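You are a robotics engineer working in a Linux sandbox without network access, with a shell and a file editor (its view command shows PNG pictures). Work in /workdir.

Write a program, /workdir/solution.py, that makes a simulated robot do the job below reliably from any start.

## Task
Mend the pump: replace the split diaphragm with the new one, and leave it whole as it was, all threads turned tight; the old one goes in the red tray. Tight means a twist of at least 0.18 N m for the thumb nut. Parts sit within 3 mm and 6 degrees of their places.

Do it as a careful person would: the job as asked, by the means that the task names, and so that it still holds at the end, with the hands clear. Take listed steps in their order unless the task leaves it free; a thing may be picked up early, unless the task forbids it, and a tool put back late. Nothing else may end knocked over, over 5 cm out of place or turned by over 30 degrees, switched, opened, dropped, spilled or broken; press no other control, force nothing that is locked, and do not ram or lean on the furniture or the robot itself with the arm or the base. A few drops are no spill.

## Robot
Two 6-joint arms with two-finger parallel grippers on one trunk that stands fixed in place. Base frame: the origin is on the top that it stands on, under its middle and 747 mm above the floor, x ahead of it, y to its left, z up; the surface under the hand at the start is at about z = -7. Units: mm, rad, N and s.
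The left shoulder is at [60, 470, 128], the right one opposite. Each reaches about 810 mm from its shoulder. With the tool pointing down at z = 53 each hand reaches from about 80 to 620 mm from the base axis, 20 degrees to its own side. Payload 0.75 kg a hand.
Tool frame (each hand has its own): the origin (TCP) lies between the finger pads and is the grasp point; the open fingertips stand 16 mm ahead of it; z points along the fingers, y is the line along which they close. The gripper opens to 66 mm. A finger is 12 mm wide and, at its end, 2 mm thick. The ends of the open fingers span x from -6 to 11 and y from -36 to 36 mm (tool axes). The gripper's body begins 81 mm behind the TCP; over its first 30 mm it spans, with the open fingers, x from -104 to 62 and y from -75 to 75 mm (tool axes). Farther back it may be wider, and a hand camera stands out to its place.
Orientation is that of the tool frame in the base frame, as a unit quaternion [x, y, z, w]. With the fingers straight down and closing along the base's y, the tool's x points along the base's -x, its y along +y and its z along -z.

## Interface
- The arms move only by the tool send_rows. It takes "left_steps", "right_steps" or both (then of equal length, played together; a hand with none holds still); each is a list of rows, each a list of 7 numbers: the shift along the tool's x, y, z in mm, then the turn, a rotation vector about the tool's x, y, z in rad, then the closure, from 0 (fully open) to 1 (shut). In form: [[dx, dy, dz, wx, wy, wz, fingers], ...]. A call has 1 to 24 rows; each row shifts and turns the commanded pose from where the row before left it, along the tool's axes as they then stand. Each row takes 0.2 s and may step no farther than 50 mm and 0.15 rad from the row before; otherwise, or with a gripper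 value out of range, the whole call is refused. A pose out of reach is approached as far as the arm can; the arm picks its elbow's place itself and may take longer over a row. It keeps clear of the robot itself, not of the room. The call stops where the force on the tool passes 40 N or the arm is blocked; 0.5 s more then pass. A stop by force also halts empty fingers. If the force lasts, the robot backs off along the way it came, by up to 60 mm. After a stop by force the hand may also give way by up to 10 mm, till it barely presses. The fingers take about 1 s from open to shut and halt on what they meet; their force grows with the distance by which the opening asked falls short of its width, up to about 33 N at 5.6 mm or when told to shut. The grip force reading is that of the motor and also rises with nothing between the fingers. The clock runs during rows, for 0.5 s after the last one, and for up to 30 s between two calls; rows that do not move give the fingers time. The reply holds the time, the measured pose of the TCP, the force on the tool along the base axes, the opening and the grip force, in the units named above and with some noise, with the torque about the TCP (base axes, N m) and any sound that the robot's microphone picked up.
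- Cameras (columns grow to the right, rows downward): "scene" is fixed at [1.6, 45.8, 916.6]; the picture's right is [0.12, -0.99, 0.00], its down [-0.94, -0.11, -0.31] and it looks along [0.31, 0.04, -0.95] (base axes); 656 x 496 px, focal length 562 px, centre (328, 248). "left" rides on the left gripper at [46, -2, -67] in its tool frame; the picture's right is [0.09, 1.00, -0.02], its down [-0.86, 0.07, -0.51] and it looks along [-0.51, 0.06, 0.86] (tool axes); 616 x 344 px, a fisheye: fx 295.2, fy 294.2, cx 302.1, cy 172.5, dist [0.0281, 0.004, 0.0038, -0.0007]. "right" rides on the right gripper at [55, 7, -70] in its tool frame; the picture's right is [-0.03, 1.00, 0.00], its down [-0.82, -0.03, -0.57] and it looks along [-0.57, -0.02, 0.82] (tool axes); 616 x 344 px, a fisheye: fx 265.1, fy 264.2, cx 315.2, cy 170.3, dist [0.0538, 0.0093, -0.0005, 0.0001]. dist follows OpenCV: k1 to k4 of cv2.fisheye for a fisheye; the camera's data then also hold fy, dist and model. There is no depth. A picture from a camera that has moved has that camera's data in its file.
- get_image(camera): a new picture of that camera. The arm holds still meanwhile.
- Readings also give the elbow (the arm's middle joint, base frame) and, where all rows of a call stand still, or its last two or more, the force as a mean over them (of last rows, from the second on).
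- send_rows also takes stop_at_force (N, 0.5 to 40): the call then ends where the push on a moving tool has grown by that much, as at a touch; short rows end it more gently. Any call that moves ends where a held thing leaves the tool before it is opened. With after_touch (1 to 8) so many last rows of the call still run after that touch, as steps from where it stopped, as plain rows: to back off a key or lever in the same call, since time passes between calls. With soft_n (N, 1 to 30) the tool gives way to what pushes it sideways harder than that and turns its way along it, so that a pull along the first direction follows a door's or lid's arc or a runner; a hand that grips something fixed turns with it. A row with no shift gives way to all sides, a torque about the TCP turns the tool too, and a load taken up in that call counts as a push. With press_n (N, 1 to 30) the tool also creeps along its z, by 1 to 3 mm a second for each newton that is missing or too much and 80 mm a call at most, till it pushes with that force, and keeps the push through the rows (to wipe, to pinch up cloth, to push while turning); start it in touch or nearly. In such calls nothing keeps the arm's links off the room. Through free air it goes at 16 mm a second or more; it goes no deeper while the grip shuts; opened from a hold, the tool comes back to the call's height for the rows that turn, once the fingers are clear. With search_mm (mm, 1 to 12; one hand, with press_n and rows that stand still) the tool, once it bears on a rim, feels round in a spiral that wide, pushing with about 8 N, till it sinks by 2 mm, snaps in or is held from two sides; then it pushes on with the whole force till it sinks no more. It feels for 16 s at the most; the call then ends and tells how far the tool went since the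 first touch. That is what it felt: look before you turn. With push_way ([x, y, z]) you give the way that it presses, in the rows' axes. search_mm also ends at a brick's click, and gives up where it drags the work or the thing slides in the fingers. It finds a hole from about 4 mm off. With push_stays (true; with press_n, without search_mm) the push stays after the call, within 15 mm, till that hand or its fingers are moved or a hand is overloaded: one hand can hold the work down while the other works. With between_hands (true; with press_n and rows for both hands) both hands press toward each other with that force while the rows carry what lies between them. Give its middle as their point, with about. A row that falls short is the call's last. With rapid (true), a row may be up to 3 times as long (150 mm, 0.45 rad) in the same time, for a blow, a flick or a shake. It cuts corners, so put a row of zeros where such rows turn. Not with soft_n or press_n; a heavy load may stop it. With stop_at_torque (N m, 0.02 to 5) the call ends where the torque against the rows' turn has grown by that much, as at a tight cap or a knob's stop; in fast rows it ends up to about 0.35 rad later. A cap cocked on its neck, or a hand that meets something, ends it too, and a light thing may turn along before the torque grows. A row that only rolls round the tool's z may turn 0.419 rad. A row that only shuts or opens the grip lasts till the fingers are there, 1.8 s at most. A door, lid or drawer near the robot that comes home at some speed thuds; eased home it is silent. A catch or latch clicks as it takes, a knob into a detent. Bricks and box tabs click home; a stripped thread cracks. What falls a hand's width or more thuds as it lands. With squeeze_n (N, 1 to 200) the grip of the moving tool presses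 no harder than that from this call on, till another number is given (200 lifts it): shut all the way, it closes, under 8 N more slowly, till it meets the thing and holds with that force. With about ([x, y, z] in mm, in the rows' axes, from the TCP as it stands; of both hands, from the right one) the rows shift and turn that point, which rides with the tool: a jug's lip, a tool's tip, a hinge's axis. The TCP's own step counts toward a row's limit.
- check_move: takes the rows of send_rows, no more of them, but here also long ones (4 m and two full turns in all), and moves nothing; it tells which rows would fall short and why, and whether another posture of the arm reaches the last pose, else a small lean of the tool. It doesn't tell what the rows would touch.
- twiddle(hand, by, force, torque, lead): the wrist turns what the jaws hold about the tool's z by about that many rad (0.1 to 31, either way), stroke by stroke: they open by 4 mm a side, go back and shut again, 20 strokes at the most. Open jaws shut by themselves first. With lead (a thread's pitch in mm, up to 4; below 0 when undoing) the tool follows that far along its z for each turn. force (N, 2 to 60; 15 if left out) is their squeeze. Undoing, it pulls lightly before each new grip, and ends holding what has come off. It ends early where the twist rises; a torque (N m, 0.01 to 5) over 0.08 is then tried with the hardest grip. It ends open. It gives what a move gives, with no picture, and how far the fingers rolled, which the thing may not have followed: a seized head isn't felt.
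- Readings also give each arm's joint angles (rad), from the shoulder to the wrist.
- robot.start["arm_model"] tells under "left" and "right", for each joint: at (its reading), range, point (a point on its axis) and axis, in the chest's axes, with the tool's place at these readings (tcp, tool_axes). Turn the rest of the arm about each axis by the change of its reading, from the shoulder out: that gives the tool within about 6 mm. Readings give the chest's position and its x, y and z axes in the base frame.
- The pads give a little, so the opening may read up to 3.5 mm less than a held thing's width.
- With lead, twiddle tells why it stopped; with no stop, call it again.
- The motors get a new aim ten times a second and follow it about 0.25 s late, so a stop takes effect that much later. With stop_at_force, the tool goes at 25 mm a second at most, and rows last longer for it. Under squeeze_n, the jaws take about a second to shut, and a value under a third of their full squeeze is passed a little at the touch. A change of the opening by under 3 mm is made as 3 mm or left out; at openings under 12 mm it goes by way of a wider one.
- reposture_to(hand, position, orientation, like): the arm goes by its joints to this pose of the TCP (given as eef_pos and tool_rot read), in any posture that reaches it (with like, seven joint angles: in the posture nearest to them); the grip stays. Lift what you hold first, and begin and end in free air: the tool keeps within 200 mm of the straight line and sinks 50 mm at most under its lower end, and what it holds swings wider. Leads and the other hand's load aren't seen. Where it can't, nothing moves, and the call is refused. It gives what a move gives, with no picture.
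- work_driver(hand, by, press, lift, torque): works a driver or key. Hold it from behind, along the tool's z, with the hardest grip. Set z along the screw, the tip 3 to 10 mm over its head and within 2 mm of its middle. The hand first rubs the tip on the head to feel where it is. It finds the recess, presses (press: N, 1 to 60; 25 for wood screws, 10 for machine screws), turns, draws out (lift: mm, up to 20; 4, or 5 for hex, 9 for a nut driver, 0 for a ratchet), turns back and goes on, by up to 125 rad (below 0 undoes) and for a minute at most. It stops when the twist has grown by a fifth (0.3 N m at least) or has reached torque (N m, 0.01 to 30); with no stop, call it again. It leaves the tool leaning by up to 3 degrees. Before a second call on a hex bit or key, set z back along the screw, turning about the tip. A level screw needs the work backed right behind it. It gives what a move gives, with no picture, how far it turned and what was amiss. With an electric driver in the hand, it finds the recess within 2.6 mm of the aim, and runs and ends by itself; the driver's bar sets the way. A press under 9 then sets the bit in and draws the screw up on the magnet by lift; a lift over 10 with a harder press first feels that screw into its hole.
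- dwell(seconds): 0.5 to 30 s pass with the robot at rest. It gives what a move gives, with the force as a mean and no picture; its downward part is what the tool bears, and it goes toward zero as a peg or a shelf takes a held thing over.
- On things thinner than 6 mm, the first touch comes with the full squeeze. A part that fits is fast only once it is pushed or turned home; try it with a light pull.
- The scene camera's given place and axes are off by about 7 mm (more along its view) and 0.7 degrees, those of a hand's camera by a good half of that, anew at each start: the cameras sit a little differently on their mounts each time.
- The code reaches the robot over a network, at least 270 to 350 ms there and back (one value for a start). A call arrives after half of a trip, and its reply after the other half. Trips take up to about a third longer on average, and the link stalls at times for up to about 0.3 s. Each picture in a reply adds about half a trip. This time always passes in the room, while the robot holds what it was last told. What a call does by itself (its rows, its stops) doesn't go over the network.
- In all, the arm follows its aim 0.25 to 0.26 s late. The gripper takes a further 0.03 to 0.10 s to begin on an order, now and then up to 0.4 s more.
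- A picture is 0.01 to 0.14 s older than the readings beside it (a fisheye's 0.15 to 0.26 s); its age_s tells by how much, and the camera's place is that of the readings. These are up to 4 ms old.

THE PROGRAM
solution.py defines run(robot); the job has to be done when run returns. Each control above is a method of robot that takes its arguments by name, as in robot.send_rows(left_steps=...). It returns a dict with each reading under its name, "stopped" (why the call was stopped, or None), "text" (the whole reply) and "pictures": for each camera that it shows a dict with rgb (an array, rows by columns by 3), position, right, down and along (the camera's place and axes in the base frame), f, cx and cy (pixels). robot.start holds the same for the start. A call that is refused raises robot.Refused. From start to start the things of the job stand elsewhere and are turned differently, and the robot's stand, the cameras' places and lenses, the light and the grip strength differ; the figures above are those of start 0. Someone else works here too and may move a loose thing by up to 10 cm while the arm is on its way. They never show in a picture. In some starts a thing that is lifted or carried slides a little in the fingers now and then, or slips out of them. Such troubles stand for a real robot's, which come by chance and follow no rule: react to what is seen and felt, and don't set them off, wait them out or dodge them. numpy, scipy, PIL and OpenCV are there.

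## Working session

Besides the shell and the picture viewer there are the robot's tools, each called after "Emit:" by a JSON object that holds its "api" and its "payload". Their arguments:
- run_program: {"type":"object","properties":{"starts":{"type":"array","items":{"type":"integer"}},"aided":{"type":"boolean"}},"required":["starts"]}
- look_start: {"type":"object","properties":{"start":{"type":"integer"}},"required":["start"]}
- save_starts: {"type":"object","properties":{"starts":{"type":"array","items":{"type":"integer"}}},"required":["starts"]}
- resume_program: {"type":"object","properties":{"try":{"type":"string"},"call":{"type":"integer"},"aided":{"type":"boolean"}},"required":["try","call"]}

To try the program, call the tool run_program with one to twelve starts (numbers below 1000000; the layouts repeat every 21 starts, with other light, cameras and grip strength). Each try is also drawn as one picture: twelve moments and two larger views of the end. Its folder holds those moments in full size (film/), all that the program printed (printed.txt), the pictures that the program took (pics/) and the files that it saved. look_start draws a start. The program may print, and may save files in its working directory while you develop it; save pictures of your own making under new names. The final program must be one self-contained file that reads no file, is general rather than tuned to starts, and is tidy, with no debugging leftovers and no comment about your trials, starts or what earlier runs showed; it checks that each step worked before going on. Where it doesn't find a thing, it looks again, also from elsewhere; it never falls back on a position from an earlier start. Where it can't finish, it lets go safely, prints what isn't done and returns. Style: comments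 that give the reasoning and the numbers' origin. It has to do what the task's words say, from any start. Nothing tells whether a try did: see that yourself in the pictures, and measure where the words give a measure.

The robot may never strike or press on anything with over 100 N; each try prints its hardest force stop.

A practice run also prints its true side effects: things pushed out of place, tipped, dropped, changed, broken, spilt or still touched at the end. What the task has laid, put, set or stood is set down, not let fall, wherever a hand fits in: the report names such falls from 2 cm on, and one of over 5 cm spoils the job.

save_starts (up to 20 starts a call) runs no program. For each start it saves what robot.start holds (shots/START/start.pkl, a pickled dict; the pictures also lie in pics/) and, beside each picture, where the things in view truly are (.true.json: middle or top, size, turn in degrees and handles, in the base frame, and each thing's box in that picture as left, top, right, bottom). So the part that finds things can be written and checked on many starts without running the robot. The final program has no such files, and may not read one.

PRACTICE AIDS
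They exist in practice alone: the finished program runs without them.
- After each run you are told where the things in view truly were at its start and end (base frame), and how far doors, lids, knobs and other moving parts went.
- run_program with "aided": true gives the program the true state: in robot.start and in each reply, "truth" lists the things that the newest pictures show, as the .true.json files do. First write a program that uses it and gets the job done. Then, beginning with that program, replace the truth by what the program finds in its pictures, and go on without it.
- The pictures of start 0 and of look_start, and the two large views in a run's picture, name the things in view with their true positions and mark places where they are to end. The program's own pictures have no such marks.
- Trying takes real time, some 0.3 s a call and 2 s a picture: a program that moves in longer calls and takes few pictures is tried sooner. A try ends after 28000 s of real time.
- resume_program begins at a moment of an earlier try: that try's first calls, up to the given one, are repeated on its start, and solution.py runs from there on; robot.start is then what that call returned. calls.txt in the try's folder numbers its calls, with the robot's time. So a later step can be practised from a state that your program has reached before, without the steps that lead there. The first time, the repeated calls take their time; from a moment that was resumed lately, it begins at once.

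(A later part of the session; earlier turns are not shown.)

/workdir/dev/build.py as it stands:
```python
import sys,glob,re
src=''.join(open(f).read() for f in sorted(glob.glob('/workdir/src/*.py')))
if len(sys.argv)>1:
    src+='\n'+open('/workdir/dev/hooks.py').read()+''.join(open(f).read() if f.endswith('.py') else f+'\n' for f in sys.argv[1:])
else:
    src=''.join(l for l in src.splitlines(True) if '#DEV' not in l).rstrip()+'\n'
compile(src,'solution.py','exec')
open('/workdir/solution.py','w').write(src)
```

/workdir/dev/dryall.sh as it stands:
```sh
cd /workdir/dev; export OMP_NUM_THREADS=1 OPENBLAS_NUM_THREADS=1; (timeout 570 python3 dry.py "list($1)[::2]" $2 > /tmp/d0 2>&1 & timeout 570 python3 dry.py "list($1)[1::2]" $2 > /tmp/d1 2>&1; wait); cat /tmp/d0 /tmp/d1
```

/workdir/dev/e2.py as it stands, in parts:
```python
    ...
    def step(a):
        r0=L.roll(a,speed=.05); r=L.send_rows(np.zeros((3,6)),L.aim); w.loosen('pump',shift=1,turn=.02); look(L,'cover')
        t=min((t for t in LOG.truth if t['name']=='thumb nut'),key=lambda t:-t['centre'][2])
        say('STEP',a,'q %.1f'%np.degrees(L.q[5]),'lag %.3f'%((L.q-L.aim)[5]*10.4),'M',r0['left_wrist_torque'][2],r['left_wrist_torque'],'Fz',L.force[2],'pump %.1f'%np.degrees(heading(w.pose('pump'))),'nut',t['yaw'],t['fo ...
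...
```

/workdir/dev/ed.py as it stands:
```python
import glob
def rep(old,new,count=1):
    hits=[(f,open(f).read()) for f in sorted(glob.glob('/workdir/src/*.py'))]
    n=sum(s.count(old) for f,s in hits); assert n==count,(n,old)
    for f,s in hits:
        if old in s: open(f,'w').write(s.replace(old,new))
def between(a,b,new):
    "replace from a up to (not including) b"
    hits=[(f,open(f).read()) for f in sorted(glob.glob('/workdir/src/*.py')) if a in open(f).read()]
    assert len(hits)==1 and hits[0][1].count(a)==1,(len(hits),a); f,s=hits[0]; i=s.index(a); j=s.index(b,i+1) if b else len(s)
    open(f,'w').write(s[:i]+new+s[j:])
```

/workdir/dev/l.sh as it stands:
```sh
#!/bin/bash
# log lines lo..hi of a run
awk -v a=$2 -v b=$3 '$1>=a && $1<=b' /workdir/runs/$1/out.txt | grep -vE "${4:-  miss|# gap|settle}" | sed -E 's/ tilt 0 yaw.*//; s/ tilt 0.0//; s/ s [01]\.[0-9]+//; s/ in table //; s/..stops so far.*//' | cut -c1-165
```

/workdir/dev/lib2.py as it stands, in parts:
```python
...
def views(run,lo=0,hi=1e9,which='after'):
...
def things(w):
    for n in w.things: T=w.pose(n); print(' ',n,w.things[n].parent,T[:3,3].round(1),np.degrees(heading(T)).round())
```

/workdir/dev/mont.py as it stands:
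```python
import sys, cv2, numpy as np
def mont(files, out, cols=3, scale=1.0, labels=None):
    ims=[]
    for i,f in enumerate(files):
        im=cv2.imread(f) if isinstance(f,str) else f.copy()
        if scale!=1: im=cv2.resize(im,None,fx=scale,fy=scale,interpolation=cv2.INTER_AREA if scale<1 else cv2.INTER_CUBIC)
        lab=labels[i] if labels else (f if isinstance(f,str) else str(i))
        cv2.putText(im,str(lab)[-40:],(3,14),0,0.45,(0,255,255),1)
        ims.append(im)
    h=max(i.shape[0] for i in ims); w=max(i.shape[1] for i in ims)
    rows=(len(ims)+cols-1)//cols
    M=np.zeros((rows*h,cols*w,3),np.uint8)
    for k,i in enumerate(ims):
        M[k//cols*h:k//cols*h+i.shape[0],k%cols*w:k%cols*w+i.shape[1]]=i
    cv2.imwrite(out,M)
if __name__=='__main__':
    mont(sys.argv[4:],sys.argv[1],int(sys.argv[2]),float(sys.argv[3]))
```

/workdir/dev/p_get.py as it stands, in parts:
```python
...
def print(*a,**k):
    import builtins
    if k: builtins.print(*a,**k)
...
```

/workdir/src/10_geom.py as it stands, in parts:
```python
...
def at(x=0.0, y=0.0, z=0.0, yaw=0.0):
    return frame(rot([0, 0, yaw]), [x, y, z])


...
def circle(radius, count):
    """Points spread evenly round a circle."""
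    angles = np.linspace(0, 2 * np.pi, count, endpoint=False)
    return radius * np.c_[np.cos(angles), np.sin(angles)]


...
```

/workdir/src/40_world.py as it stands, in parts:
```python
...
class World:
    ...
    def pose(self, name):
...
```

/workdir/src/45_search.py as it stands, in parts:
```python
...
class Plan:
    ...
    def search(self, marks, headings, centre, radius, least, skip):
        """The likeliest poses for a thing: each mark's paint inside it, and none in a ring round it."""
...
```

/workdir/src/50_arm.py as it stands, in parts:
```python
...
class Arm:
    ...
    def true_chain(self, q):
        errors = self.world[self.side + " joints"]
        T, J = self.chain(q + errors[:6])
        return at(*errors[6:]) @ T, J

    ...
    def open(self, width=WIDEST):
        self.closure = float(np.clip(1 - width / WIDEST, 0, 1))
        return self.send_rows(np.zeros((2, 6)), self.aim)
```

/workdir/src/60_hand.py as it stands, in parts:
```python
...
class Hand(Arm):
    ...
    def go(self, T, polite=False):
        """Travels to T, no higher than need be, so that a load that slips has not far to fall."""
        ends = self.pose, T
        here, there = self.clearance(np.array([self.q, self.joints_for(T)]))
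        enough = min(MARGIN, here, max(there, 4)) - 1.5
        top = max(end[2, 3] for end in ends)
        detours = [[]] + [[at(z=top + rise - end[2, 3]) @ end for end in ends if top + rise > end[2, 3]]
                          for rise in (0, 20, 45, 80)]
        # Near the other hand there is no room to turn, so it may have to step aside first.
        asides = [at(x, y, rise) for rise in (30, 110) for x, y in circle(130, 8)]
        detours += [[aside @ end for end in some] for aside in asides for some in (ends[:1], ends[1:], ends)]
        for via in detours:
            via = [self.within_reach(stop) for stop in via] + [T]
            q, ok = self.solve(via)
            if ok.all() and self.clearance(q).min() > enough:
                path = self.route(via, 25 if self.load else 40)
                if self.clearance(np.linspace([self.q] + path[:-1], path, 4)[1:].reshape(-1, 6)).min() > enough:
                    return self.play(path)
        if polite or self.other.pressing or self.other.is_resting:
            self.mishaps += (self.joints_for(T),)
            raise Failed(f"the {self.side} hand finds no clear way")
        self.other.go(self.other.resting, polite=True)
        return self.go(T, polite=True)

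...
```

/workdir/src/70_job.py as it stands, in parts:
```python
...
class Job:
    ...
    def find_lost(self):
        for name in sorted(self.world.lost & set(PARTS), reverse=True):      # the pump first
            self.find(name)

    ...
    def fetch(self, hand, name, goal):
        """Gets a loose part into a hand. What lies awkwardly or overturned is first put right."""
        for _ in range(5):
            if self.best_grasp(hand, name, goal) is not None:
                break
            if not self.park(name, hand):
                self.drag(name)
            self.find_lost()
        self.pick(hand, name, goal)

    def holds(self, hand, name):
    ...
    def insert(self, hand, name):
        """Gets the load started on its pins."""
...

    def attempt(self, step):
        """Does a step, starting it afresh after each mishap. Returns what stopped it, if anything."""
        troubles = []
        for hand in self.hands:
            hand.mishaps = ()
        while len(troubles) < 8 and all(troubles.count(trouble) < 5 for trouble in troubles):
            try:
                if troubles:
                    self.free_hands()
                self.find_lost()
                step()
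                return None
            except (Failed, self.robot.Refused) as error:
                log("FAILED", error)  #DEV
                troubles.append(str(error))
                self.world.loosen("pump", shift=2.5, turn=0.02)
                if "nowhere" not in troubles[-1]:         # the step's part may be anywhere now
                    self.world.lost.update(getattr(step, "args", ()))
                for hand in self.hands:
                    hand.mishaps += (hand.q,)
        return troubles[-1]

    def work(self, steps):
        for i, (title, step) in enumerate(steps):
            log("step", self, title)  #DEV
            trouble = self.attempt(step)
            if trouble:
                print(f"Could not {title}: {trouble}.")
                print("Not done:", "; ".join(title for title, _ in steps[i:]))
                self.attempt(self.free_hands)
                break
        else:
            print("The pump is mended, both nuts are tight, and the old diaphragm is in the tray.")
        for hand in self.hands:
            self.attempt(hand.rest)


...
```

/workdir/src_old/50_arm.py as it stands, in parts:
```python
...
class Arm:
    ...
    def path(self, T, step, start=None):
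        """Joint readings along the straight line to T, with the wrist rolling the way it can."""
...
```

Emit:
{"api": "run_program", "payload": {"starts": [726,728,731,737,738,739,740,741,742,743,744,745]}}

```text
start 726: the program ran to its end; ended at 1996 s after 878 calls; force stops 0; side effects: none; picture: runs/075_start726/film.png
truly, at the start (base frame, mm): air pump middle [269.0, 51.0, 38.0], turned -11.0 degrees; pump cover middle [275.0, 49.0, 38.0], turned -11.0 degrees; new diaphragm middle [265.0, 330.0, 20.0], turned -111.0 degrees; thumb nut middle [204.0, 63.0, 71.0], turned -11.0 degrees; thumb nut middle [346.0, 36.0, 72.0], turned -167.0 degrees; scrap top [237.0, -82.0, 4.0], turned -74.0 degrees; red tray middle [237.0, -82.0, 11.0], turned -74.0 degrees; air pump leaflet middle [488.0, 203.0, 132.0], turned -94.0 degrees; spares board middle [275.0, 359.0, 4.0], turned -114.0 degrees; teal t-shirt middle [324.0, -380.0, 35.0], its own corners (two of the hem, then the upper outer ends) [[346.0, -441.0, 1.0], [301.0, -389.0, 1.0], [340.0, -275.0, 1.0], [364.0, -358.0, 1.0]], the middle of its top edge [347.0, -365.0, 76.0], 17% lying open
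truly, at the end (base frame, mm): air pump middle [267.0, 56.0, 38.0], turned -12.0 degrees; pump cover middle [273.0, 55.0, 38.0], turned -11.0 degrees; thumb nut middle [202.0, 69.0, 71.0], turned -97.0 degrees; thumb nut middle [344.0, 40.0, 71.0], turned -147.0 degrees; split diaphragm middle [243.0, -88.0, 16.0], turned 12.0 degrees; scrap top [237.0, -83.0, 4.0], turned -74.0 degrees; orange towel middle [375.0, 599.0, 21.0], its own corners [[283.0, 612.0, 1.0], [320.0, 521.0, 0.0], [386.0, 479.0, 2.0], [470.0, 669.0, 0.0]], 23% lying open; teal t-shirt middle [324.0, -380.0, 35.0], its own corners (two of the hem, then the upper outer ends) [[346.0, -441.0, 1.0], [301.0, -389.0, 1.0], [340.0, -275.0, 1.0], [364.0, -358.0, 1.0]], the middle of its top edge [347.0, -365.0, 76.0], 17% lying open; spares board middle [275.0, 358.0, 4.0], turned -115.0 degrees; temple leaflet middle [285.0, -935.0, 132.0], turned -92.0 degrees; sponge filter leaflet middle [490.0, -944.0, 132.0], turned -92.0 degrees
92 the left hand finds no clear way
The pump is mended, both nuts are tight, and the old diaphragm is in the tray.

start 728: the program ran to its end; ended at 1557 s after 703 calls; force stops 0; side effects: none; picture: runs/075_start728/film.png
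truly, at the start (base frame, mm): air pump middle [226.0, 153.0, 36.0], turned -14.0 degrees; pump cover middle [232.0, 151.0, 37.0], turned -14.0 degrees; new diaphragm middle [317.0, 283.0, 11.0], turned 115.0 degrees; thumb nut middle [165.0, 169.0, 70.0], turned 167.0 degrees; thumb nut middle [299.0, 134.0, 70.0], turned 175.0 degrees; scrap top [301.0, -56.0, 4.0], turned -102.0 degrees; teal t-shirt middle [316.0, -387.0, 35.0], its own corners (two of the hem, then the upper outer ends) [[339.0, -448.0, 1.0], [293.0, -396.0, 1.0], [329.0, -282.0, 1.0], [355.0, -364.0, 1.0]], the middle of its top edge [338.0, -372.0, 77.0], 17% lying open; orange towel middle [343.0, 593.0, 21.0], its own corners [[250.0, 604.0, 1.0], [290.0, 513.0, 1.0], [357.0, 473.0, 3.0], [437.0, 666.0, 1.0]], 23% lying open; spares board middle [198.0, 357.0, 4.0], turned -141.0 degrees; air pump leaflet middle [491.0, 198.0, 133.0], turned -86.0 degrees
truly, at the end (base frame, mm): air pump middle [222.0, 156.0, 36.0], turned -14.0 degrees; pump cover middle [230.0, 156.0, 37.0], turned -14.0 degrees; thumb nut middle [161.0, 171.0, 69.0], turned 174.0 degrees; thumb nut middle [296.0, 139.0, 69.0], turned -29.0 degrees; split diaphragm middle [314.0, -61.0, 15.0], turned -151.0 degrees; scrap top [301.0, -56.0, 4.0], turned -102.0 degrees; orange towel middle [343.0, 593.0, 21.0], its own corners [[250.0, 604.0, 1.0], [288.0, 514.0, 1.0], [356.0, 473.0, 2.0], [441.0, 670.0, 1.0]], 24% lying open; teal t-shirt middle [316.0, -387.0, 35.0], its own corners (two of the hem, then the upper outer ends) [[339.0, -448.0, 1.0], [293.0, -396.0, 1.0], [329.0, -282.0, 1.0], [355.0, -364.0, 1.0]], the middle of its top edge [338.0, -372.0, 77.0], 17% lying open; spares board middle [198.0,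 357.0, 4.0], turned -141.0 degrees; temple leaflet middle [290.0, -943.0, 133.0], turned -91.0 degrees; sponge filter leaflet middle [495.0, -947.0, 133.0], turned -91.0 degrees
The pump is mended, both nuts are tight, and the old diaphragm is in the tray.

start 731: the program ran to its end; ended at 1561 s after 719 calls; force stops 0; side effects: none; picture: runs/075_start731/film.png
truly, at the start (base frame, mm): air pump middle [215.0, 65.0, 35.0], turned -72.0 degrees; pump cover middle [217.0, 59.0, 36.0], turned -72.0 degrees; new diaphragm middle [314.0, 370.0, 9.0], turned -102.0 degrees; thumb nut middle [195.0, 126.0, 68.0], turned -72.0 degrees; thumb nut middle [239.0, -8.0, 69.0], turned -131.0 degrees; scrap top [356.0, -137.0, 1.0], turned -80.0 degrees; red tray middle [356.0, -137.0, 8.0], turned -80.0 degrees; spares board middle [251.0, 265.0, 2.0], turned -19.0 degrees; air pump leaflet middle [548.0, 44.0, 130.0], turned -96.0 degrees; teal t-shirt middle [432.0, -433.0, 33.0], its own corners (two of the hem, then the upper outer ends) [[458.0, -492.0, -1.0], [409.0, -443.0, -1.0], [438.0, -327.0, -1.0], [470.0, -407.0, -1.0]], the middle of its top edge [453.0, -416.0, 74.0], 17% lying open
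truly, at the end (base frame, mm): air pump middle [214.0, 69.0, 35.0], turned -77.0 degrees; pump cover middle [215.0, 64.0, 35.0], turned -77.0 degrees; thumb nut middle [200.0, 132.0, 68.0], turned -108.0 degrees; thumb nut middle [231.0, -6.0, 68.0], turned 7.0 degrees; split diaphragm middle [347.0, -129.0, 13.0], turned -63.0 degrees; scrap top [356.0, -136.0, 1.0], turned -80.0 degrees; orange towel middle [402.0, 548.0, 19.0], its own corners [[308.0, 553.0, -1.0], [354.0, 465.0, -2.0], [422.0, 429.0, 0.0], [491.0, 626.0, -2.0]], 23% lying open; teal t-shirt middle [432.0, -433.0, 33.0], its own corners (two of the hem, then the upper outer ends) [[458.0, -492.0, -1.0], [409.0, -443.0, -1.0], [438.0, -327.0, -1.0], [470.0, -407.0, -1.0]], the middle of its top edge [453.0, -416.0, 74.0], 17% lying open; spares board middle [251.0, 265.0, 2.0], turned -19.0 degrees
466 the cover has moved
The pump is mended, both nuts are tight, and the old diaphragm is in the tray.

start 737: the program ran to its end; ended at 1674 s after 782 calls; force stops 0; side effects: none; picture: runs/075_start737/film.png
truly, at the start (base frame, mm): 
truly, at the end (base frame, mm): 
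521 the near nut is not where it was
The pump is mended, both nuts are tight, and the old diaphragm is in the tray.

start 738: the program ran to its end; ended at 1583 s after 755 calls; force stops 0; side effects: none; picture: runs/075_start738/film.png
truly, at the start (base frame, mm): air pump middle [290.0, 70.0, 28.0], turned -164.0 degrees; pump cover middle [284.0, 68.0, 28.0], turned -164.0 degrees; new diaphragm middle [310.0, 224.0, 5.0], turned 176.0 degrees; thumb nut middle [346.0, 86.0, 58.0], turned -70.0 degrees; thumb nut middle [223.0, 51.0, 58.0], turned 131.0 degrees; scrap top [298.0, -142.0, -2.0], turned -5.0 degrees; red tray middle [298.0, -142.0, 4.0], turned -5.0 degrees; spares board middle [503.0, 204.0, -2.0], turned 46.0 degrees; air pump leaflet middle [522.0, -107.0, 127.0], turned -105.0 degrees; orange towel middle [509.0, 468.0, 15.0], its own corners [[420.0, 495.0, -5.0], [443.0, 399.0, -5.0], [501.0, 347.0, -3.0], [614.0, 523.0, -5.0]], 23% lying open
truly, at the end (base frame, mm): air pump middle [289.0, 71.0, 28.0], turned -160.0 degrees; pump cover middle [285.0, 69.0, 28.0], turned -161.0 degrees; thumb nut middle [344.0, 90.0, 57.0], turned 126.0 degrees; thumb nut middle [224.0, 47.0, 57.0], turned -33.0 degrees; split diaphragm middle [294.0, -141.0, 8.0], turned -151.0 degrees; scrap top [299.0, -142.0, -2.0], turned -5.0 degrees; teal t-shirt middle [308.0, -492.0, 29.0], its own corners (two of the hem, then the upper outer ends) [[321.0, -556.0, -5.0], [284.0, -497.0, -5.0], [340.0, -390.0, -5.0], [351.0, -476.0, -5.0]], the middle of its top edge [333.0, -481.0, 71.0], 17% lying open; orange towel middle [509.0, 468.0, 15.0], its own corners [[420.0, 495.0, -5.0], [443.0, 399.0, -5.0], [501.0, 347.0, -3.0],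 [614.0, 523.0, -5.0]], 23% lying open
The pump is mended, both nuts are tight, and the old diaphragm is in the tray.

start 739: the program ran to its end; ended at 1582 s after 728 calls; force stops 0; side effects: none; picture: runs/075_start739/film.png
truly, at the start (base frame, mm): air pump middle [333.0, 75.0, 33.0], turned -81.0 degrees; pump cover middle [334.0, 68.0, 34.0], turned -81.0 degrees; new diaphragm middle [366.0, 321.0, 14.0], turned 157.0 degrees; thumb nut middle [323.0, 139.0, 67.0], turned 104.0 degrees; thumb nut middle [345.0, -3.0, 69.0], turned -66.0 degrees; scrap top [386.0, -107.0, -1.0], turned -65.0 degrees; red tray middle [386.0, -107.0, 6.0], turned -65.0 degrees; air pump leaflet middle [522.0, 223.0, 128.0], turned -81.0 degrees; spares board middle [309.0, 310.0, 0.0], turned -64.0 degrees; teal t-shirt middle [446.0, -388.0, 31.0], its own corners (two of the hem, then the upper outer ends) [[482.0, -443.0, -3.0], [426.0, -402.0, -3.0], [437.0, -282.0, -3.0], [480.0, -357.0, -3.0]], the middle of its top edge [464.0, -369.0, 72.0], 17% lying open
truly, at the end (base frame, mm): air pump middle [329.0, 77.0, 33.0], turned -84.0 degrees; pump cover middle [329.0, 69.0, 34.0], turned -84.0 degrees; thumb nut middle [322.0, 142.0, 67.0], turned -100.0 degrees; thumb nut middle [337.0, 0.0, 67.0], turned 69.0 degrees; split diaphragm middle [376.0, -87.0, 11.0], turned 10.0 degrees; scrap top [386.0, -107.0, -1.0], turned -65.0 degrees; orange towel middle [270.0, 577.0, 17.0], its own corners [[177.0, 568.0, -3.0], [235.0, 487.0, -4.0], [308.0, 462.0, -2.0], [346.0, 667.0, -4.0]], 23% lying open; teal t-shirt middle [446.0, -388.0, 31.0], its own corners (two of the hem, then the upper outer ends) [[482.0, -443.0, -3.0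], [426.0, -402.0, -3.0], [437.0, -282.0, -3.0], [480.0, -357.0, -3.0]], the middle of its top edge [464.0, -369.0, 72.0], 17% lying open; spares board middle [307.0, 309.0, 0.0], turned -64.0 degrees
The pump is mended, both nuts are tight, and the old diaphragm is in the tray.

start 740: the program ran to its end; ended at 1807 s after 839 calls; force stops 0; side effects: none; picture: runs/075_start740/film.png
truly, at the start (base frame, mm): air pump middle [341.0, 102.0, 32.0], turned -87.0 degrees; pump cover middle [341.0, 96.0, 32.0], turned -87.0 degrees; new diaphragm middle [243.0, 258.0, 18.0], turned -120.0 degrees; thumb nut middle [338.0, 159.0, 62.0], turned 1.0 degrees; thumb nut middle [345.0, 33.0, 61.0], turned -87.0 degrees; scrap top [310.0, -89.0, 2.0], turned -39.0 degrees; red tray middle [310.0, -89.0, 9.0], turned -39.0 degrees; air pump leaflet middle [547.0, 4.0, 131.0], turned -69.0 degrees; spares board middle [225.0, 289.0, 3.0], turned -95.0 degrees; orange towel middle [306.0, 533.0, 19.0], its own corners [[213.0, 524.0, -1.0], [271.0, 443.0, -1.0], [344.0, 418.0, 1.0], [382.0, 623.0, -1.0]], 23% lying open; teal t-shirt middle [487.0, -431.0, 33.0], its own corners (two of the hem, then the upper outer ends) [[523.0, -485.0, 0.0], [467.0, -445.0, 0.0], [477.0, -325.0, 0.0], [521.0, -400.0, -1.0]], the middle of its top edge [505.0, -412.0, 75.0], 17% lying open
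truly, at the end (base frame, mm): air pump middle [338.0, 100.0, 32.0], turned -88.0 degrees; pump cover middle [339.0, 95.0, 32.0], turned -87.0 degrees; thumb nut middle [336.0, 158.0, 61.0], turned 162.0 degrees; thumb nut middle [341.0, 31.0, 61.0], turned 5.0 degrees; split diaphragm middle [309.0, -95.0, 13.0], turned -129.0 degrees; scrap top [310.0, -90.0, 2.0], turned -39.0 degrees; orange towel middle [306.0, 533.0, 19.0], its own corners [[213.0, 524.0, -1.0], [271.0, 443.0, -1.0], [344.0, 418.0, 1.0], [382.0, 623.0, -1.0]], 23% lying open; teal t-shirt middle [487.0, -431.0, 33.0], its own corners (two of the hem, then the upper outer ends) [[523.0, -485.0, 0.0], [467.0, -445.0, 0.0], [477.0, -325.0, 0.0], [521.0, -400.0, -1.0]], the middle of its top edge [505.0, -412.0, 75.0], 17% lying open; spares board middle [225.0, 289.0, 3.0], turned -95.0 degrees
The pump is mended, both nuts are tight, and the old diaphragm is in the tray.

start 741: the program ran to its end; ended at 1565 s after 732 calls; force stops 0; side effects: none; picture: runs/075_start741/film.png
truly, at the start (base frame, mm): 
truly, at the end (base frame, mm): 
The pump is mended, both nuts are tight, and the old diaphragm is in the tray.

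start 742: the program ran to its end; ended at 4667 s after 1779 calls; force stops 0; side effects: none; picture: runs/075_start742/film.png
truly, at the start (base frame, mm): air pump middle [265.0, 68.0, 27.0], turned -103.0 degrees; pump cover middle [263.0, 62.0, 27.0], turned -103.0 degrees; new diaphragm middle [302.0, 238.0, 4.0], turned -36.0 degrees; thumb nut middle [278.0, 125.0, 57.0], turned -103.0 degrees; thumb nut middle [249.0, 0.0, 58.0], turned -40.0 degrees; scrap top [281.0, -104.0, -3.0], turned -86.0 degrees; air pump leaflet middle [467.0, -25.0, 126.0], turned -96.0 degrees; red tray middle [281.0, -104.0, 3.0], turned -86.0 degrees; spares board middle [204.0, 292.0, -3.0], turned -75.0 degrees; orange towel middle [306.0, 538.0, 14.0], its own corners [[213.0, 548.0, -6.0], [254.0, 458.0, -6.0], [321.0, 418.0, -4.0], [399.0, 612.0, -6.0]], 23% lying open; teal t-shirt middle [288.0, -443.0, 28.0], its own corners (two of the hem, then the upper outer ends) [[312.0, -503.0, -6.0], [266.0, -452.0, -6.0], [300.0, -337.0, -6.0], [328.0, -419.0, -6.0]], the middle of its top edge [310.0, -427.0, 70.0], 17% lying open
truly, at the end (base frame, mm): air pump middle [260.0, 73.0, 27.0], turned -99.0 degrees; magnet arm middle [260.0, 78.0, 32.0], turned -99.0 degrees; pump cover middle [400.0, 229.0, 20.0], turned 6.0 degrees; new diaphragm middle [261.0, 76.0, 25.0], turned -75.0 degrees; arm keeper middle [266.0, 110.0, 40.0], turned 80.0 degrees; thumb nut middle [161.0, 181.0, -1.0], turned -150.0 degrees; thumb nut middle [184.0, -104.0, -1.0], turned 114.0 degrees; split diaphragm middle [281.0, -102.0, 7.0], turned -72.0 degrees; scrap top [281.0, -104.0, -3.0], turned -86.0 degrees; teal t-shirt middle [288.0, -443.0, 28.0], its own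 corners (two of the hem, then the upper outer ends) [[312.0, -503.0, -6.0], [266.0, -452.0, -6.0], [300.0, -337.0, -6.0], [328.0, -419.0, -6.0]], the middle of its top edge [310.0, -427.0, 70.0], 17% lying open; orange towel middle [306.0, 538.0, 14.0], its own corners [[213.0, 548.0, -6.0], [254.0, 458.0, -6.0], [321.0, 418.0, -4.0], [399.0, 612.0, -6.0]], 23% lying open; spares board middle [204.0, 292.0, -3.0], turned -75.0 degrees; temple leaflet middle [268.0, -999.0, 126.0], turned -91.0 degrees
494 the cover slipped out of the fingers
596 the cover is nowhere to be seen
694 the cover is nowhere to be seen
794 the cover is nowhere to be seen
892 the cover is nowhere to be seen
990 the cover is nowhere to be seen
Could not fit the cover: the cover is nowhere to be seen.
Not done: fit the cover; screw the near nut tight; screw the far nut tight; put the pump back
1089 the cover is nowhere to be seen
1187 the cover is nowhere to be seen
1286 the cover is nowhere to be seen
1386 the cover is nowhere to be seen
1485 the cover is nowhere to be seen
1583 the cover is nowhere to be seen
1682 the cover is nowhere to be seen
1779 the cover is nowhere to be seen
halted

start 743: the program ran to its end; ended at 1787 s after 835 calls; force stops 0; side effects: none; picture: runs/075_start743/film.png
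truly, at the start (base frame, mm): air pump middle [332.0, 339.0, 25.0], turned -95.0 degrees; pump cover middle [331.0, 333.0, 26.0], turned -95.0 degrees; new diaphragm middle [185.0, 330.0, 11.0], turned -173.0 degrees; thumb nut middle [337.0, 397.0, 55.0], turned -95.0 degrees; thumb nut middle [326.0, 270.0, 56.0], turned -163.0 degrees; scrap top [229.0, 9.0, -4.0], turned 56.0 degrees; teal t-shirt middle [251.0, -331.0, 27.0], its own corners (two of the hem, then the upper outer ends) [[273.0, -392.0, -7.0], [228.0, -339.0, -7.0], [268.0, -226.0, -7.0], [292.0, -309.0, -7.0]], the middle of its top edge [274.0, -316.0, 69.0], 17% lying open; orange towel middle [313.0, 648.0, 13.0], its own corners [[220.0, 662.0, -7.0], [257.0, 570.0, -7.0], [322.0, 527.0, -5.0], [409.0, 717.0, -7.0]], 23% lying open; spares board middle [211.0, 354.0, -4.0], turned -90.0 degrees; air pump leaflet middle [467.0, 138.0, 125.0], turned -96.0 degrees; sponge filter leaflet middle [411.0, -897.0, 125.0], turned -93.0 degrees
truly, at the end (base frame, mm): air pump middle [330.0, 339.0, 25.0], turned -95.0 degrees; pump cover middle [330.0, 335.0, 26.0], turned -94.0 degrees; thumb nut middle [335.0, 397.0, 55.0], turned -107.0 degrees; thumb nut middle [325.0, 270.0, 55.0], turned 161.0 degrees; split diaphragm middle [230.0, 6.0, 6.0], turned 87.0 degrees; scrap top [229.0, 8.0, -4.0], turned 56.0 degrees; orange towel middle [313.0, 648.0, 13.0], its own corners [[220.0, 662.0, -7.0], [257.0, 570.0, -7.0], [322.0, 527.0, -5.0], [409.0, 717.0, -7.0]], 23% lying open; teal t-shirt middle [251.0, -331.0, 27.0], its own corners (two of the hem, then the upper outer ends) [[273.0, -392.0, -7.0], [228.0, -339.0, -7.0], [268.0, -226.0, -7.0], [292.0, -309.0, -7.0]], the middle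 of its top edge [274.0, -316.0, 69.0], 17% lying open; spares board middle [211.0, 354.0, -4.0], turned -90.0 degrees; temple leaflet middle [206.0, -886.0, 125.0], turned -93.0 degrees; sponge filter leaflet middle [411.0, -897.0, 125.0], turned -93.0 degrees
The pump is mended, both nuts are tight, and the old diaphragm is in the tray.

start 744: the program ran to its end; ended at 1497 s after 652 calls; force stops 0; side effects: none; picture: runs/075_start744/film.png
truly, at the start (base frame, mm): air pump middle [159.0, 75.0, 36.0], turned -80.0 degrees; pump cover middle [160.0, 69.0, 36.0], turned -80.0 degrees; new diaphragm middle [195.0, 264.0, 18.0], turned 99.0 degrees; thumb nut middle [147.0, 140.0, 69.0], turned -80.0 degrees; thumb nut middle [172.0, -2.0, 70.0], turned -153.0 degrees; scrap top [257.0, -109.0, 1.0], turned 35.0 degrees; air pump leaflet middle [468.0, 150.0, 130.0], turned -78.0 degrees; red tray middle [257.0, -109.0, 8.0], turned 35.0 degrees; spares board middle [210.0, 258.0, 2.0], turned -104.0 degrees; orange towel middle [297.0, 515.0, 19.0], its own corners [[204.0, 517.0, -2.0], [252.0, 430.0, -2.0], [322.0, 397.0, 0.0], [383.0, 597.0, -2.0]], 23% lying open; teal t-shirt middle [367.0, -463.0, 32.0], its own corners (two of the hem, then the upper outer ends) [[397.0, -521.0, -1.0], [346.0, -474.0, -1.0], [370.0, -357.0, -1.0], [405.0, -436.0, -2.0]], the middle of its top edge [388.0, -446.0, 74.0], 17% lying open
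truly, at the end (base frame, mm): air pump middle [153.0, 81.0, 36.0], turned -83.0 degrees; pump cover middle [154.0, 75.0, 36.0], turned -83.0 degrees; thumb nut middle [145.0, 146.0, 69.0], turned 149.0 degrees; thumb nut middle [164.0, 2.0, 69.0], turned -157.0 degrees; split diaphragm middle [253.0, -102.0, 13.0], turned -146.0 degrees; scrap top [257.0, -109.0, 1.0], turned 35.0 degrees; orange towel middle [297.0, 515.0, 19.0], its own corners [[204.0, 517.0, -2.0], [252.0, 430.0, -2.0], [322.0, 397.0, 0.0], [383.0, 597.0, -2.0]], 23% lying open; teal t-shirt middle [367.0, -463.0, 32.0], its own corners (two of the hem, then the upper outer ends) [[397.0, -521.0, -1.0], [346.0, -474.0, -1.0], [370.0, -357.0, -1.0], [405.0, -436.0, -2.0]], the middle of its top edge [388.0, -446.0, 74.0], 17% lying open; spares board middle [210.0, 258.0, 2.0], turned -104.0 degrees
346 the new diaphragm has moved
The pump is mended, both nuts are tight, and the old diaphragm is in the tray.

start 745: the program ran to its end; ended at 1575 s after 715 calls; force stops 0; side effects: none; picture: runs/075_start745/film.png
truly, at the start (base frame, mm): 
truly, at the end (base frame, mm): air pump middle [233.0, 140.0, 29.0], turned -97.0 degrees; pump cover middle [233.0, 136.0, 29.0], turned -97.0 degrees; thumb nut middle [240.0, 199.0, 58.0], turned -42.0 degrees; thumb nut middle [225.0, 71.0, 59.0], turned 0.0 degrees; split diaphragm middle [314.0, -113.0, 10.0], turned -178.0 degrees; scrap top [303.0, -105.0, -1.0], turned -119.0 degrees; teal t-shirt middle [320.0, -399.0, 30.0], its own corners (two of the hem, then the upper outer ends) [[334.0, -462.0, -4.0], [296.0, -404.0, -4.0], [349.0, -296.0, -4.0], [363.0, -381.0, -4.0]], the middle of its top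 edge [344.0, -387.0, 72.0], 17% lying open; orange towel middle [496.0, 566.0, 16.0], its own corners [[406.0, 591.0, -4.0], [432.0, 495.0, -4.0], [491.0, 445.0, -2.0], [600.0, 624.0, -4.0]], 23% lying open; temple leaflet middle [209.0, -944.0, 128.0], turned -100.0 degrees; sponge filter leaflet middle [411.0, -979.0, 128.0], turned -100.0 degrees
The pump is mended, both nuts are tight, and the old diaphragm is in the tray.
```

```bash
cd /workdir && bash dev/l.sh 075_start742 478 512 | cut -c1-190 | head -48; ls runs/075_start742/ov | awk -F. '$1>=484 && $1<=506' | tr '\n' ' '; cd runs/075_start742/ov; python3 /workdir/dev/mont.py /workdir/view/a.jpg 3 0.85 $(ls | awk -F. '$1>=487 && $1<=512 {print "/workdir/runs/075_start742/ov/"$0}' | head -9)
```

```text
478    see pump 0.77 |u| 0.7 at [256.5  68.   -5.8] yaw -99.2 
479 1083.5s l open<reach_for 2 [256.8  20.9 131. ] F [-6.  12.1 -3.6] Mz -0.04 w 65.9   
480 1089.2s l go<reach_for 24 [422.7 288.2 119. ] F [ 0.9 -1.2  4.6] Mz -0.01 w 65.9   
481 1090.6s l go<reach_for 2 [422.6 288.6 118.2] F [-4.4  2.3 -0.2] Mz -0.02 w 65.9   
482    see cover 0.98 |u| 1.3 at [415.8 285.4  -5.6] yaw -0.4 
483 1093.6s l move<reach_for 7 [420.4 285.2  65. ] F [-3.3  3.1  1.1] Mz 0.0 w 65.9   
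484    see cover 0.98 |u| 0.7 at [415.8 285.5  -5.5] yaw -0.4 
487 1101.4s l move<reach_for 6 [419.3 286.2  40.1] F [-2.8  2.1  0.5] Mz 0.01 w 65.9   
490 1108.4s l open<pinch 2 [418.6 284.2  42.3] F [ 6.2 -2.9  9.2] Mz 0.04 w 54.1   
491 1111.5s l move<lift 11 [416.7 284.4  66.5] F [-4.3  1.7 -5. ] Mz 0.0 w 54.1   
492    see cover 0.94 |u| 0.8 at [413.6 284.6  18.4] yaw -0.1 tilt 0.2 in left [ 2.7 -0.1 48.2] 
493 1113.6s l move<draw_clear 3 [416.2 284.4  66.6] F [ 5.2 -2.7 -2.4] Mz -0.02 w 54.1   
494 1117.0s l go<views 20 [393.5 267.5 195.6] F [-1.3  1.2 -2.3] Mz 0.0 w 0.0  stopped in row 9 (left hand): the held thing left the tool; the commanded pose is now 
494 # FAILED the cover slipped out of the fingers
495 1118.5s l open<back_off 2 [393.4 267.3 195.6] F [-1.7  0.7 -1.8] Mz -0.04 w 6.1   
496 1121.0s l move<back_off 8 [394.1 267.1 255.8] F [-8.1  5.1 -6.5] Mz -0.01 w 6.1   
497 1123.1s l open<looks_at 2 [393.6 266.7 256.5] F [-3.1  2.  -2.2] Mz 0.01 w 65.9   
498 1125.1s l go<views 5 [369.4 257.9 161.6] F [ 2.7 -2.3  4.4] Mz 0.0 w 65.9   
499    see cover 0.07 |u| 0.4 at [389.8 268.6  -5.7] yaw -3.9 
499    see cover 0.07 |u| 2.2 at [389.8 268.6  -5.7] yaw -3.9 
500 1129.7s l go<views 13 [399.7 312.2 203.7] F [-3.5  0.6 -5.2] Mz 0.04 w 65.9   
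501    see cover 0.13 |u| 0.8 at [389.8 268.6  -5.7] yaw -3.9 
501    see cover 0.17 |u| 3.2 at [389.8 268.6  -5.7] yaw -3.9 
501 # search 0.52 [409.8 274.6] 8.11
501    see cover 0.06 |u| 3.4 at [409.8 274.6  -5.7] yaw 8.1 
501 # search 0.43 [385.8 266.6] 16.11
501    see cover 0.17 |u| 2.1 at [385.8 266.6  -5.7] yaw 16.1 
501 # search 0.38 [435.8 276.6] 8.11
501    see cover 0.07 |u| 3.5 at [435.8 276.6  -5.7] yaw 8.1 
502 1136.1s l go<rest 18 [259.8 580.4 228. ] F [6.7 3.3 3.6] Mz 0.03 w 65.9   
503 # search 0.57 [  68. -348.] 0.11
503 # search 0.49 [  42. -348.] 0.11
503 # search 0.46 [  92. -356.] -3.89
504 1142.2s r go<views 18 [  75.4 -356.9  156.6] F [1.5 3.4 1.4] Mz 0.01 w 65.9   
505    see cover nan |u| 0.0 at [389.8 268.6  -5.7] yaw -3.9 
505    see cover nan |u| 0.0 at [389.8 268.6  -5.7] yaw -3.9 
506 1147.1s r go<views 14 [  37.1 -348.1  205.1] F [-0.7 -5.4 -6.1] Mz -0.04 w 65.9   
507    see cover nan |u| 0.0 at [389.8 268.6  -5.7] yaw -3.9 
507    see cover nan |u| 0.0 at [389.8 268.6  -5.7] yaw -3.9 
508 1150.0s r go<views 5 [  49.8 -320.2  156.3] F [-0.4  1.1  3. ] Mz 0.05 w 65.9   
509    see cover nan |u| 0.0 at [389.8 268.6  -5.7] yaw -3.9 
509    see cover nan |u| 0.0 at [389.8 268.6  -5.7] yaw -3.9 
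510 1154.5s r go<views 13 [  -6.3 -321.5  198.9] F [ 2.2  0.4 -4.3] Mz -0.01 w 65.9   
511    see cover nan |u| 0.0 at [389.8 268.6  -5.7] yaw -3.9 
511    see cover nan |u| 0.0 at [389.8 268.6  -5.7] yaw -3.9 
511 # search 0.48 [ -32. -396.] 32.11
511    see cover 0.22 |u| 2.4 at [ -32.  -396.    -5.7] yaw 32.1 
511 # search 0.41 [ -58. -396.] 24.11
0484.jpg 0492.jpg 0499.jpg 0501.jpg 0503.jpg 0505.jpg 
```

View /workdir/view/a.jpg

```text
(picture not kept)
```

```bash
cd /workdir && for f in runs/07[345]_*/out.txt; do awk '/## STEP 13 /{p=1} /## STEP 14 /{p=0} p&&/move<lift/{l=1} p&&l&&/go<views/{gsub(/[][]/," "); printf "%d ", $8} /FAILED/{l=0} END{printf "| "}' $f; done; echo; grep -hE "FAILED the pump" runs/06[4-7]_*/out.txt runs/07[3-5]_*/out.txt | sort | uniq -c | head; grep -l "cover slipped" runs/*/out.txt | tr '\n' ' '; sed -n 524,540p src/70_job.py; sed -n 238,240p src/40_world.py; sed -n 283,332p src/40_world.py;  sed -n 343,346p src/40_world.py; grep -n "^COVER" -A6 src/30_parts.py
```

```text
90 | 94 | 113 | 82 85 | 93 | 104 | 99 | 125 106 | 104 | 88 | 103 | 109 | 88 | 133 | 116 | 106 | 106 | 98 | 102 | 103 | 108 | 129 99 | 103 162 | 98 | 109 | 113 | 107 | 118 | 108 | 108 | 117 | 96 | 195 | 101 | 93 | 102 | 
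      1 255 # FAILED the pump is not where it was
      1 326 # FAILED the pump is not where it was
runs/045_start9/out.txt runs/047_start10/out.txt runs/058_start441/out.txt runs/058_start445/out.txt runs/058_start448/out.txt runs/058_start450/out.txt runs/058_start453/out.txt runs/066_start703/out.txt runs/075_start742/out.txt             raise Failed(f"the {name} has missed the tray")

    def line_up(self, hand, name, yaw, offset):
        """Brings the load to hover just over its pins, by what the camera shows of both."""
        world, part = self.world, PARTS[name]
        entry = at(*np.r_[part.seat[:2], part.entry] * world.size + [*offset, 0], yaw)
        for tries in (2, 3, 3, 3):
            q = hand.joints_for(world.pose("pump") @ entry @ inv(hand.grip(name)))
            q = q - HOVER * hand.downward(q)
            holes = carry(hand.grip(name), np.outer(part.holes, [world.size, 0, 0]))
            if tries > 2 and hand.is_at(q, holes, 0.6):
                return
            hand.home_in(q, holes, 0.5, tries)
            picture = hand.look()
            hand.check_load(picture)
            if name != "cover":                           # that hides the pump
                world.recognise(picture, "pump", enough=0.55)
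    def is_overturned(self, name):
        return tilt_of(self.pose(name)) > 0.9

    def lay(self, name, T, shift):
        """Takes a thing to lie on the table at T, give or take shift."""
        spare = name == "new diaphragm"                  # it may lie on its board, which is 8 mm thick
        turn = 0 if name in PARTS and PARTS[name].is_round else min(0.2, 0.02 * shift)
        self.put(name, "table", at(*T[:2, 3], 3 * spare, heading(T)), shift=shift, turn=turn,
                 lift=5 if spare else 0.5 * (name != "pump"))

    def recognise_tray(self, picture, near):
        """Its colour places the tray well enough. Past a load too little of it may show to find it
        afresh; then it need only be no less red where it was."""
        was = self.pose("tray")
        red, other = Plan(self, picture, ["tray"]).filled(MARKS["tray"][0], was)
        has_stayed = bool(self.on(picture.name)) and other < max(red / 5, 0.07)
        if has_stayed and near is None:
            return True
        for T in self.candidates(picture, "tray", (was if near is None else near)[:2, 3], MOVED):
            self.lay("tray", T, 4)
            return True
        return has_stayed and red > 0.15

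    def recognise(self, picture, name, near=None, shift=4.0, enough=0.7):
        """Finds a thing that lies on the table: where it was, close by, or where it has been put."""
        if name == "tray":
            return self.recognise_tray(picture, near)
        before, was = self.remember(), self.pose(name)
        centre = (was if near is None else near)[:2, 3]

        def guesses():
            yield from (None, was)
            yield from self.candidates(picture, name, centre, MOVED)

        best, kept = 0.5, before
        for rank, guess in enumerate(guesses()):
            if guess is not None:
                self.lay(name, guess, shift)
            start, share = self.pose(name), self.see_whole(picture, name)
            found = self.pose(name)
            if share > 0.4 and abs(heading(inv(start) @ found)) > 0.05:      # too far for a linear filter
                self.recall(before)
                self.lay(name, found, shift)
                share = self.see_whole(picture, name)
            share -= 0.04 * min(rank, 2)
            if share > best:
                best, kept = share, self.remember()
            self.recall(before)
            if best > enough:
                break
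        self.recall(kept)
        return kept is not before

    def resting(self, name, R):
        """A part's pose when it is turned by R and its lowest point is at height 0."""
        return frame(R, [0, 0, -(PARTS[name].shape.points() @ R[2]).min() * self.size])

9:COVER = Shape([box(-80, 80, -28.6, 28.6, 0, 49, "cover"), box(-75.5, 75.5, -29, 29, 5.5, 42.5, "wood")]
10-              + [disc(x, 0, 3.7, 48.9, 49.05, "black") for x in STUDS.values()]
11-              + [box(x - 1.25, x + 1.25, -18, 18, 49, 49.4, "vent") for x in range(-36, 37, 8)], 3.0)
12-NUT = Shape([disc(0, 0, 12.55, 3, 13, "brass"), disc(0, 0, 7.5, 0, 3, "brass"),
13-             disc(0, 0, 3.3, 12.9, 13.05, "hole"), disc(0, 0, 3.3, -0.06, -0.05, "hole")])
14-CHASSIS = Shape([box(37.7, 60.1, -9.3, 9.3, DECK, 48.9, "copper"), box(40, 57.7, -19.85, 19.85, DECK, 46, "iron"),
15-                 box(-24.9, 6.6, -15.75, 15.75, DECK, 22, "blue"), disc(-9, 0, 11, 22, 27.8, "blue"),
```

```bash
cd /workdir && cat > dev/t1.py <<'EOF'
exec(open('/workdir/dev/lib2.py').read())
import re
class Stop(Exception): pass
o=[]
for d in sorted(glob.glob('/workdir/runs/07[45]_*')):
    run=os.path.basename(d); t=open(d+'/out.txt').read().split('## STEP 13 ')[1].split('## STEP')[0]
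    n=int(re.search(r'^(\d+) [\d.]+s . move<lift',t,re.M)[1])+1
    w=views(run,n,n)[n].w; h=w.arms[w.things['cover'].parent]
    def play(path,**k):
        P=h.true_chain(np.array(path))[0][:,:3,3]; o.append(f'{run[-3:]} {P[:,2].max():.0f}/{P[-1,2]:.0f}')
        if run.endswith('742'): print(P[::2].round().tolist())
        raise Stop
    h.play=play
    try: next(h.views(w.pose('pump')[:3,3]+[0,0,12],(220,270)))
    except Stop: pass
print(' | '.join(o))
EOF
python3 dev/t1.py
```

```text
[[417.0, 285.0, 88.0], [417.0, 285.0, 131.0], [417.0, 285.0, 174.0], [417.0, 285.0, 195.0], [382.0, 254.0, 195.0], [344.0, 226.0, 195.0], [301.0, 202.0, 195.0], [301.0, 202.0, 175.0], [301.0, 202.0, 135.0]]
715 89/89 | 716 130/130 | 727 118/118 | 728 107/107 | 729 107/107 | 730 99/99 | 731 103/103 | 732 104/104 | 733 109/109 | 734 127/107 | 735 106/106 | 736 147/102 | 726 185/105 | 728 156/111 | 731 148/103 | 737 120/120 | 738 107/107 | 739 108/108 | 740 110/110 | 741 96/96 | 742 195/115 | 743 101/101 | 744 94/94 | 745 106/106
```

```bash
cd /workdir && python3 - <<'EOF'
import sys; sys.path.insert(0,'dev')
from ed import *
rep('''        asides = [at(x, y, rise) for rise in (30, 110) for x, y in circle(130, 8)]
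        detours += [[aside @ end for end in some] for aside in asides for some in (ends[:1], ends[1:], ends)]
''','''        asides = [at(x, y, rise) for rise, far in ((30, 60), (30, 130), (110, 130)) for x, y in circle(far, 8)]
        detours += [[aside @ end for end in some] for aside in asides for some in (ends[:1], ends[1:], ends)]
        if self.load:
            detours.sort(key=lambda via: max([top + 20] + [stop[2, 3] for stop in via]))
''')
rep('''    def attempt(self, step):
''','''    def attempt(self, step, search=True):
''')
rep('''                self.find_lost()
                step()
''','''                if search:
                    self.find_lost()
                step()
''')
rep("self.attempt(self.free_hands)","self.attempt(self.free_hands, search=False)")
rep("self.attempt(hand.rest)","self.attempt(hand.rest, search=False)")
EOF
time python3 dev/t1.py; bash dev/l.sh 075_start726 84 97 | grep -v search | cut -c1-120
```

```text
[[402.0, 299.0, 77.0], [374.0, 327.0, 97.0], [365.0, 304.0, 100.0], [344.0, 260.0, 106.0], [316.0, 220.0, 112.0]]
715 89/89 | 716 130/130 | 727 118/118 | 728 107/107 | 729 107/107 | 730 99/99 | 731 103/103 | 732 104/104 | 733 109/109 | 734 127/107 | 735 106/106 | 736 132/102 | 726 105/105 | 728 141/111 | 731 148/103 | 737 120/120 | 738 107/107 | 739 108/108 | 740 110/110 | 741 96/96 | 742 115/115 | 743 101/101 | 744 94/94 | 745 106/106
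85 221.3s r go<rest 24 [ 196.1 -514.4  255.5] F [-3.8  3.  -5.3] Mz -0.03 w 66.0   
86 223.2s r go<rest 5 [ 265.3 -584.8  232.6] F [-5.7  2.5 -6. ] Mz 0.01 w 66.0   
87 225.0s l go<views 4 [-134.2  152.2  118.2] F [ 3.8  5.7 -2.8] Mz -0.01 w 66.0   
89 229.4s l go<views 14 [-126.5  122.7  116.6] F [ 0.2  3.5 -1.3] Mz -0.08 w 66.0   
91 233.3s l go<views 12 [-181.9   81.6  124.5] F [ 7.  10.9 -3.1] Mz 0.03 w 66.0   
92 # FAILED the left hand finds no clear way
93 242.6s l move<back_off 8 [-191.1   66.5  182.8] F [ 7.4 12.7 -5. ] Mz 0.01 w 66.0   
93 # team near nut left 52.95 33.73 3.14 0.0 0.3 [63.8  0.  78.7]
93 # team near nut left 54.04 48.3 3.66 0.0 0.55 [ 59.5 -12.8  64.8]
93 # team far nut left 50.92 26.45 3.66 0.0 0.8 [-63.8  -0.   78.7]
93 # team far nut left 49.33 25.94 2.88 0.0 0.55 [-59.5 -12.8  64.8]
93 # team keeper left 42.12 23.15 0 0.3 0.8 [-0.  -0.  44.6]
93 # team old diaphragm left 30.69 31.56 0 0.55 0.55 [45.7  0.  52. ]
94 264.5s l go<rest 24 [207.7 221.9 216.7] F [ 4.2 -7.4  4.2] Mz -0.03 w 66.0   
95 269.7s l go<rest 21 [260.8 581.7 220.9] F [3.6 0.7 2.4] Mz 0.02 w 66.0   
96 275.1s r go<views 22 [ 532.1 -363.3  118.2] F [-6.3 -1.4 -1.5] Mz -0.02 w 66.0   
real	0m10.621s
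user	0m10.145s
sys	0m0.470s
```

```bash
cd /workdir && (timeout 560 bash dev/dryall.sh "range(14)" 2>&1 | awk '{print $1,$(NF-2),$(NF-1),$NF}' | tr '\n' '|'); echo; grep -il "fail\|error" /tmp/d0 /tmp/d1; python3 dev/build.py && cp -r src bak/src_076 && wc -l solution.py && awk 'length>120' solution.py; python3 -m pyflakes solution.py 2>&1 | head -3; grep -nE "DEV|log\(|pickle|open\(['\"f]|truth|print\(" solution.py | cut -c1-140; grep -nEi "#.*(trial|earlier run|start [0-9]|debug|todo|tested|practice)" solution.py; sed -n 1,40p solution.py
```

```text
0 531 146 76s|2 548 146 76s|4 540 142 62s|6 557 151 61s|8 586 160 66s|10 528 147 65s|12 536 148 71s|1 577 167 74s|3 538 159 68s|5 552 146 62s|7 535 141 68s|9 518 144 71s|11 567 147 60s|13 532 141 64s|
2369 solution.py
python3.13: No module named pyflakes
271:        return np.log(COLOURS[paint] * np.where(face, 0.75, 1.0)[:, None] + DARK) @ OPPONENT.T
870:            middle, *rim = np.log(sample(picture.rgb, picture.project(X)[None])[0].mean(1) + DARK)
889:    return np.log((rgb + DARK) / (np.array(PAINT["table"]) + DARK)) @ OPPONENT.T
978:        places, green = GROUND[::4, ::4], np.log(self.rgb[..., 1] + DARK)
2357:                print(f"Could not {title}: {trouble}.")
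2358:                print("Not done:", "; ".join(title for title, _ in steps[i:]))
2362:            print("The pump is mended, both nuts are tight, and the old diaphragm is in the tray.")
"""Mends an air pump: takes it apart, swaps its split diaphragm for the new one, and closes it again.

Two thumb nuts hold the cover. Under it a red keeper holds a lever on its pin, and the lever lies over
the diaphragm's stem. The pump is light, so one hand holds it down while the other turns or pulls.

The arms are read some millimetres and degrees off, while the fits forgive under a millimetre. So
the parts' shapes are fitted to the edges in the hands' pictures, and one filter learns from these
where the things are, how they sit in the fingers, and how the arms' readings err. Each step checks
itself by picture, touch or sound; after a mishap the things are looked for and it starts afresh.

Lengths are in mm, angles in rad, forces in N; poses are 4 x 4 matrices, in the base frame unless said.
A "share" is the part of a thing's edges that a picture shows where they should be: over about 0.7
when the thing is there, and under 0.5 when they match by chance.
"""
from functools import partial
from typing import NamedTuple

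import cv2
import numpy as np
from scipy.ndimage import gaussian_filter
from scipy.spatial.distance import cdist
from scipy.spatial.transform import Rotation

# ---------------------------------------------------------------- poses and cameras

ALL_ROUND = np.radians(np.arange(-180, 180, 15))


def rot(v):
    return cv2.Rodrigues(np.asarray(v, float))[0]


def rotvec(R):
    return Rotation.from_matrix(R).as_rotvec()


def frame(R, p):
    T = np.eye(4)
    T[:3, :3], T[:3, 3] = R, p
    return T
```

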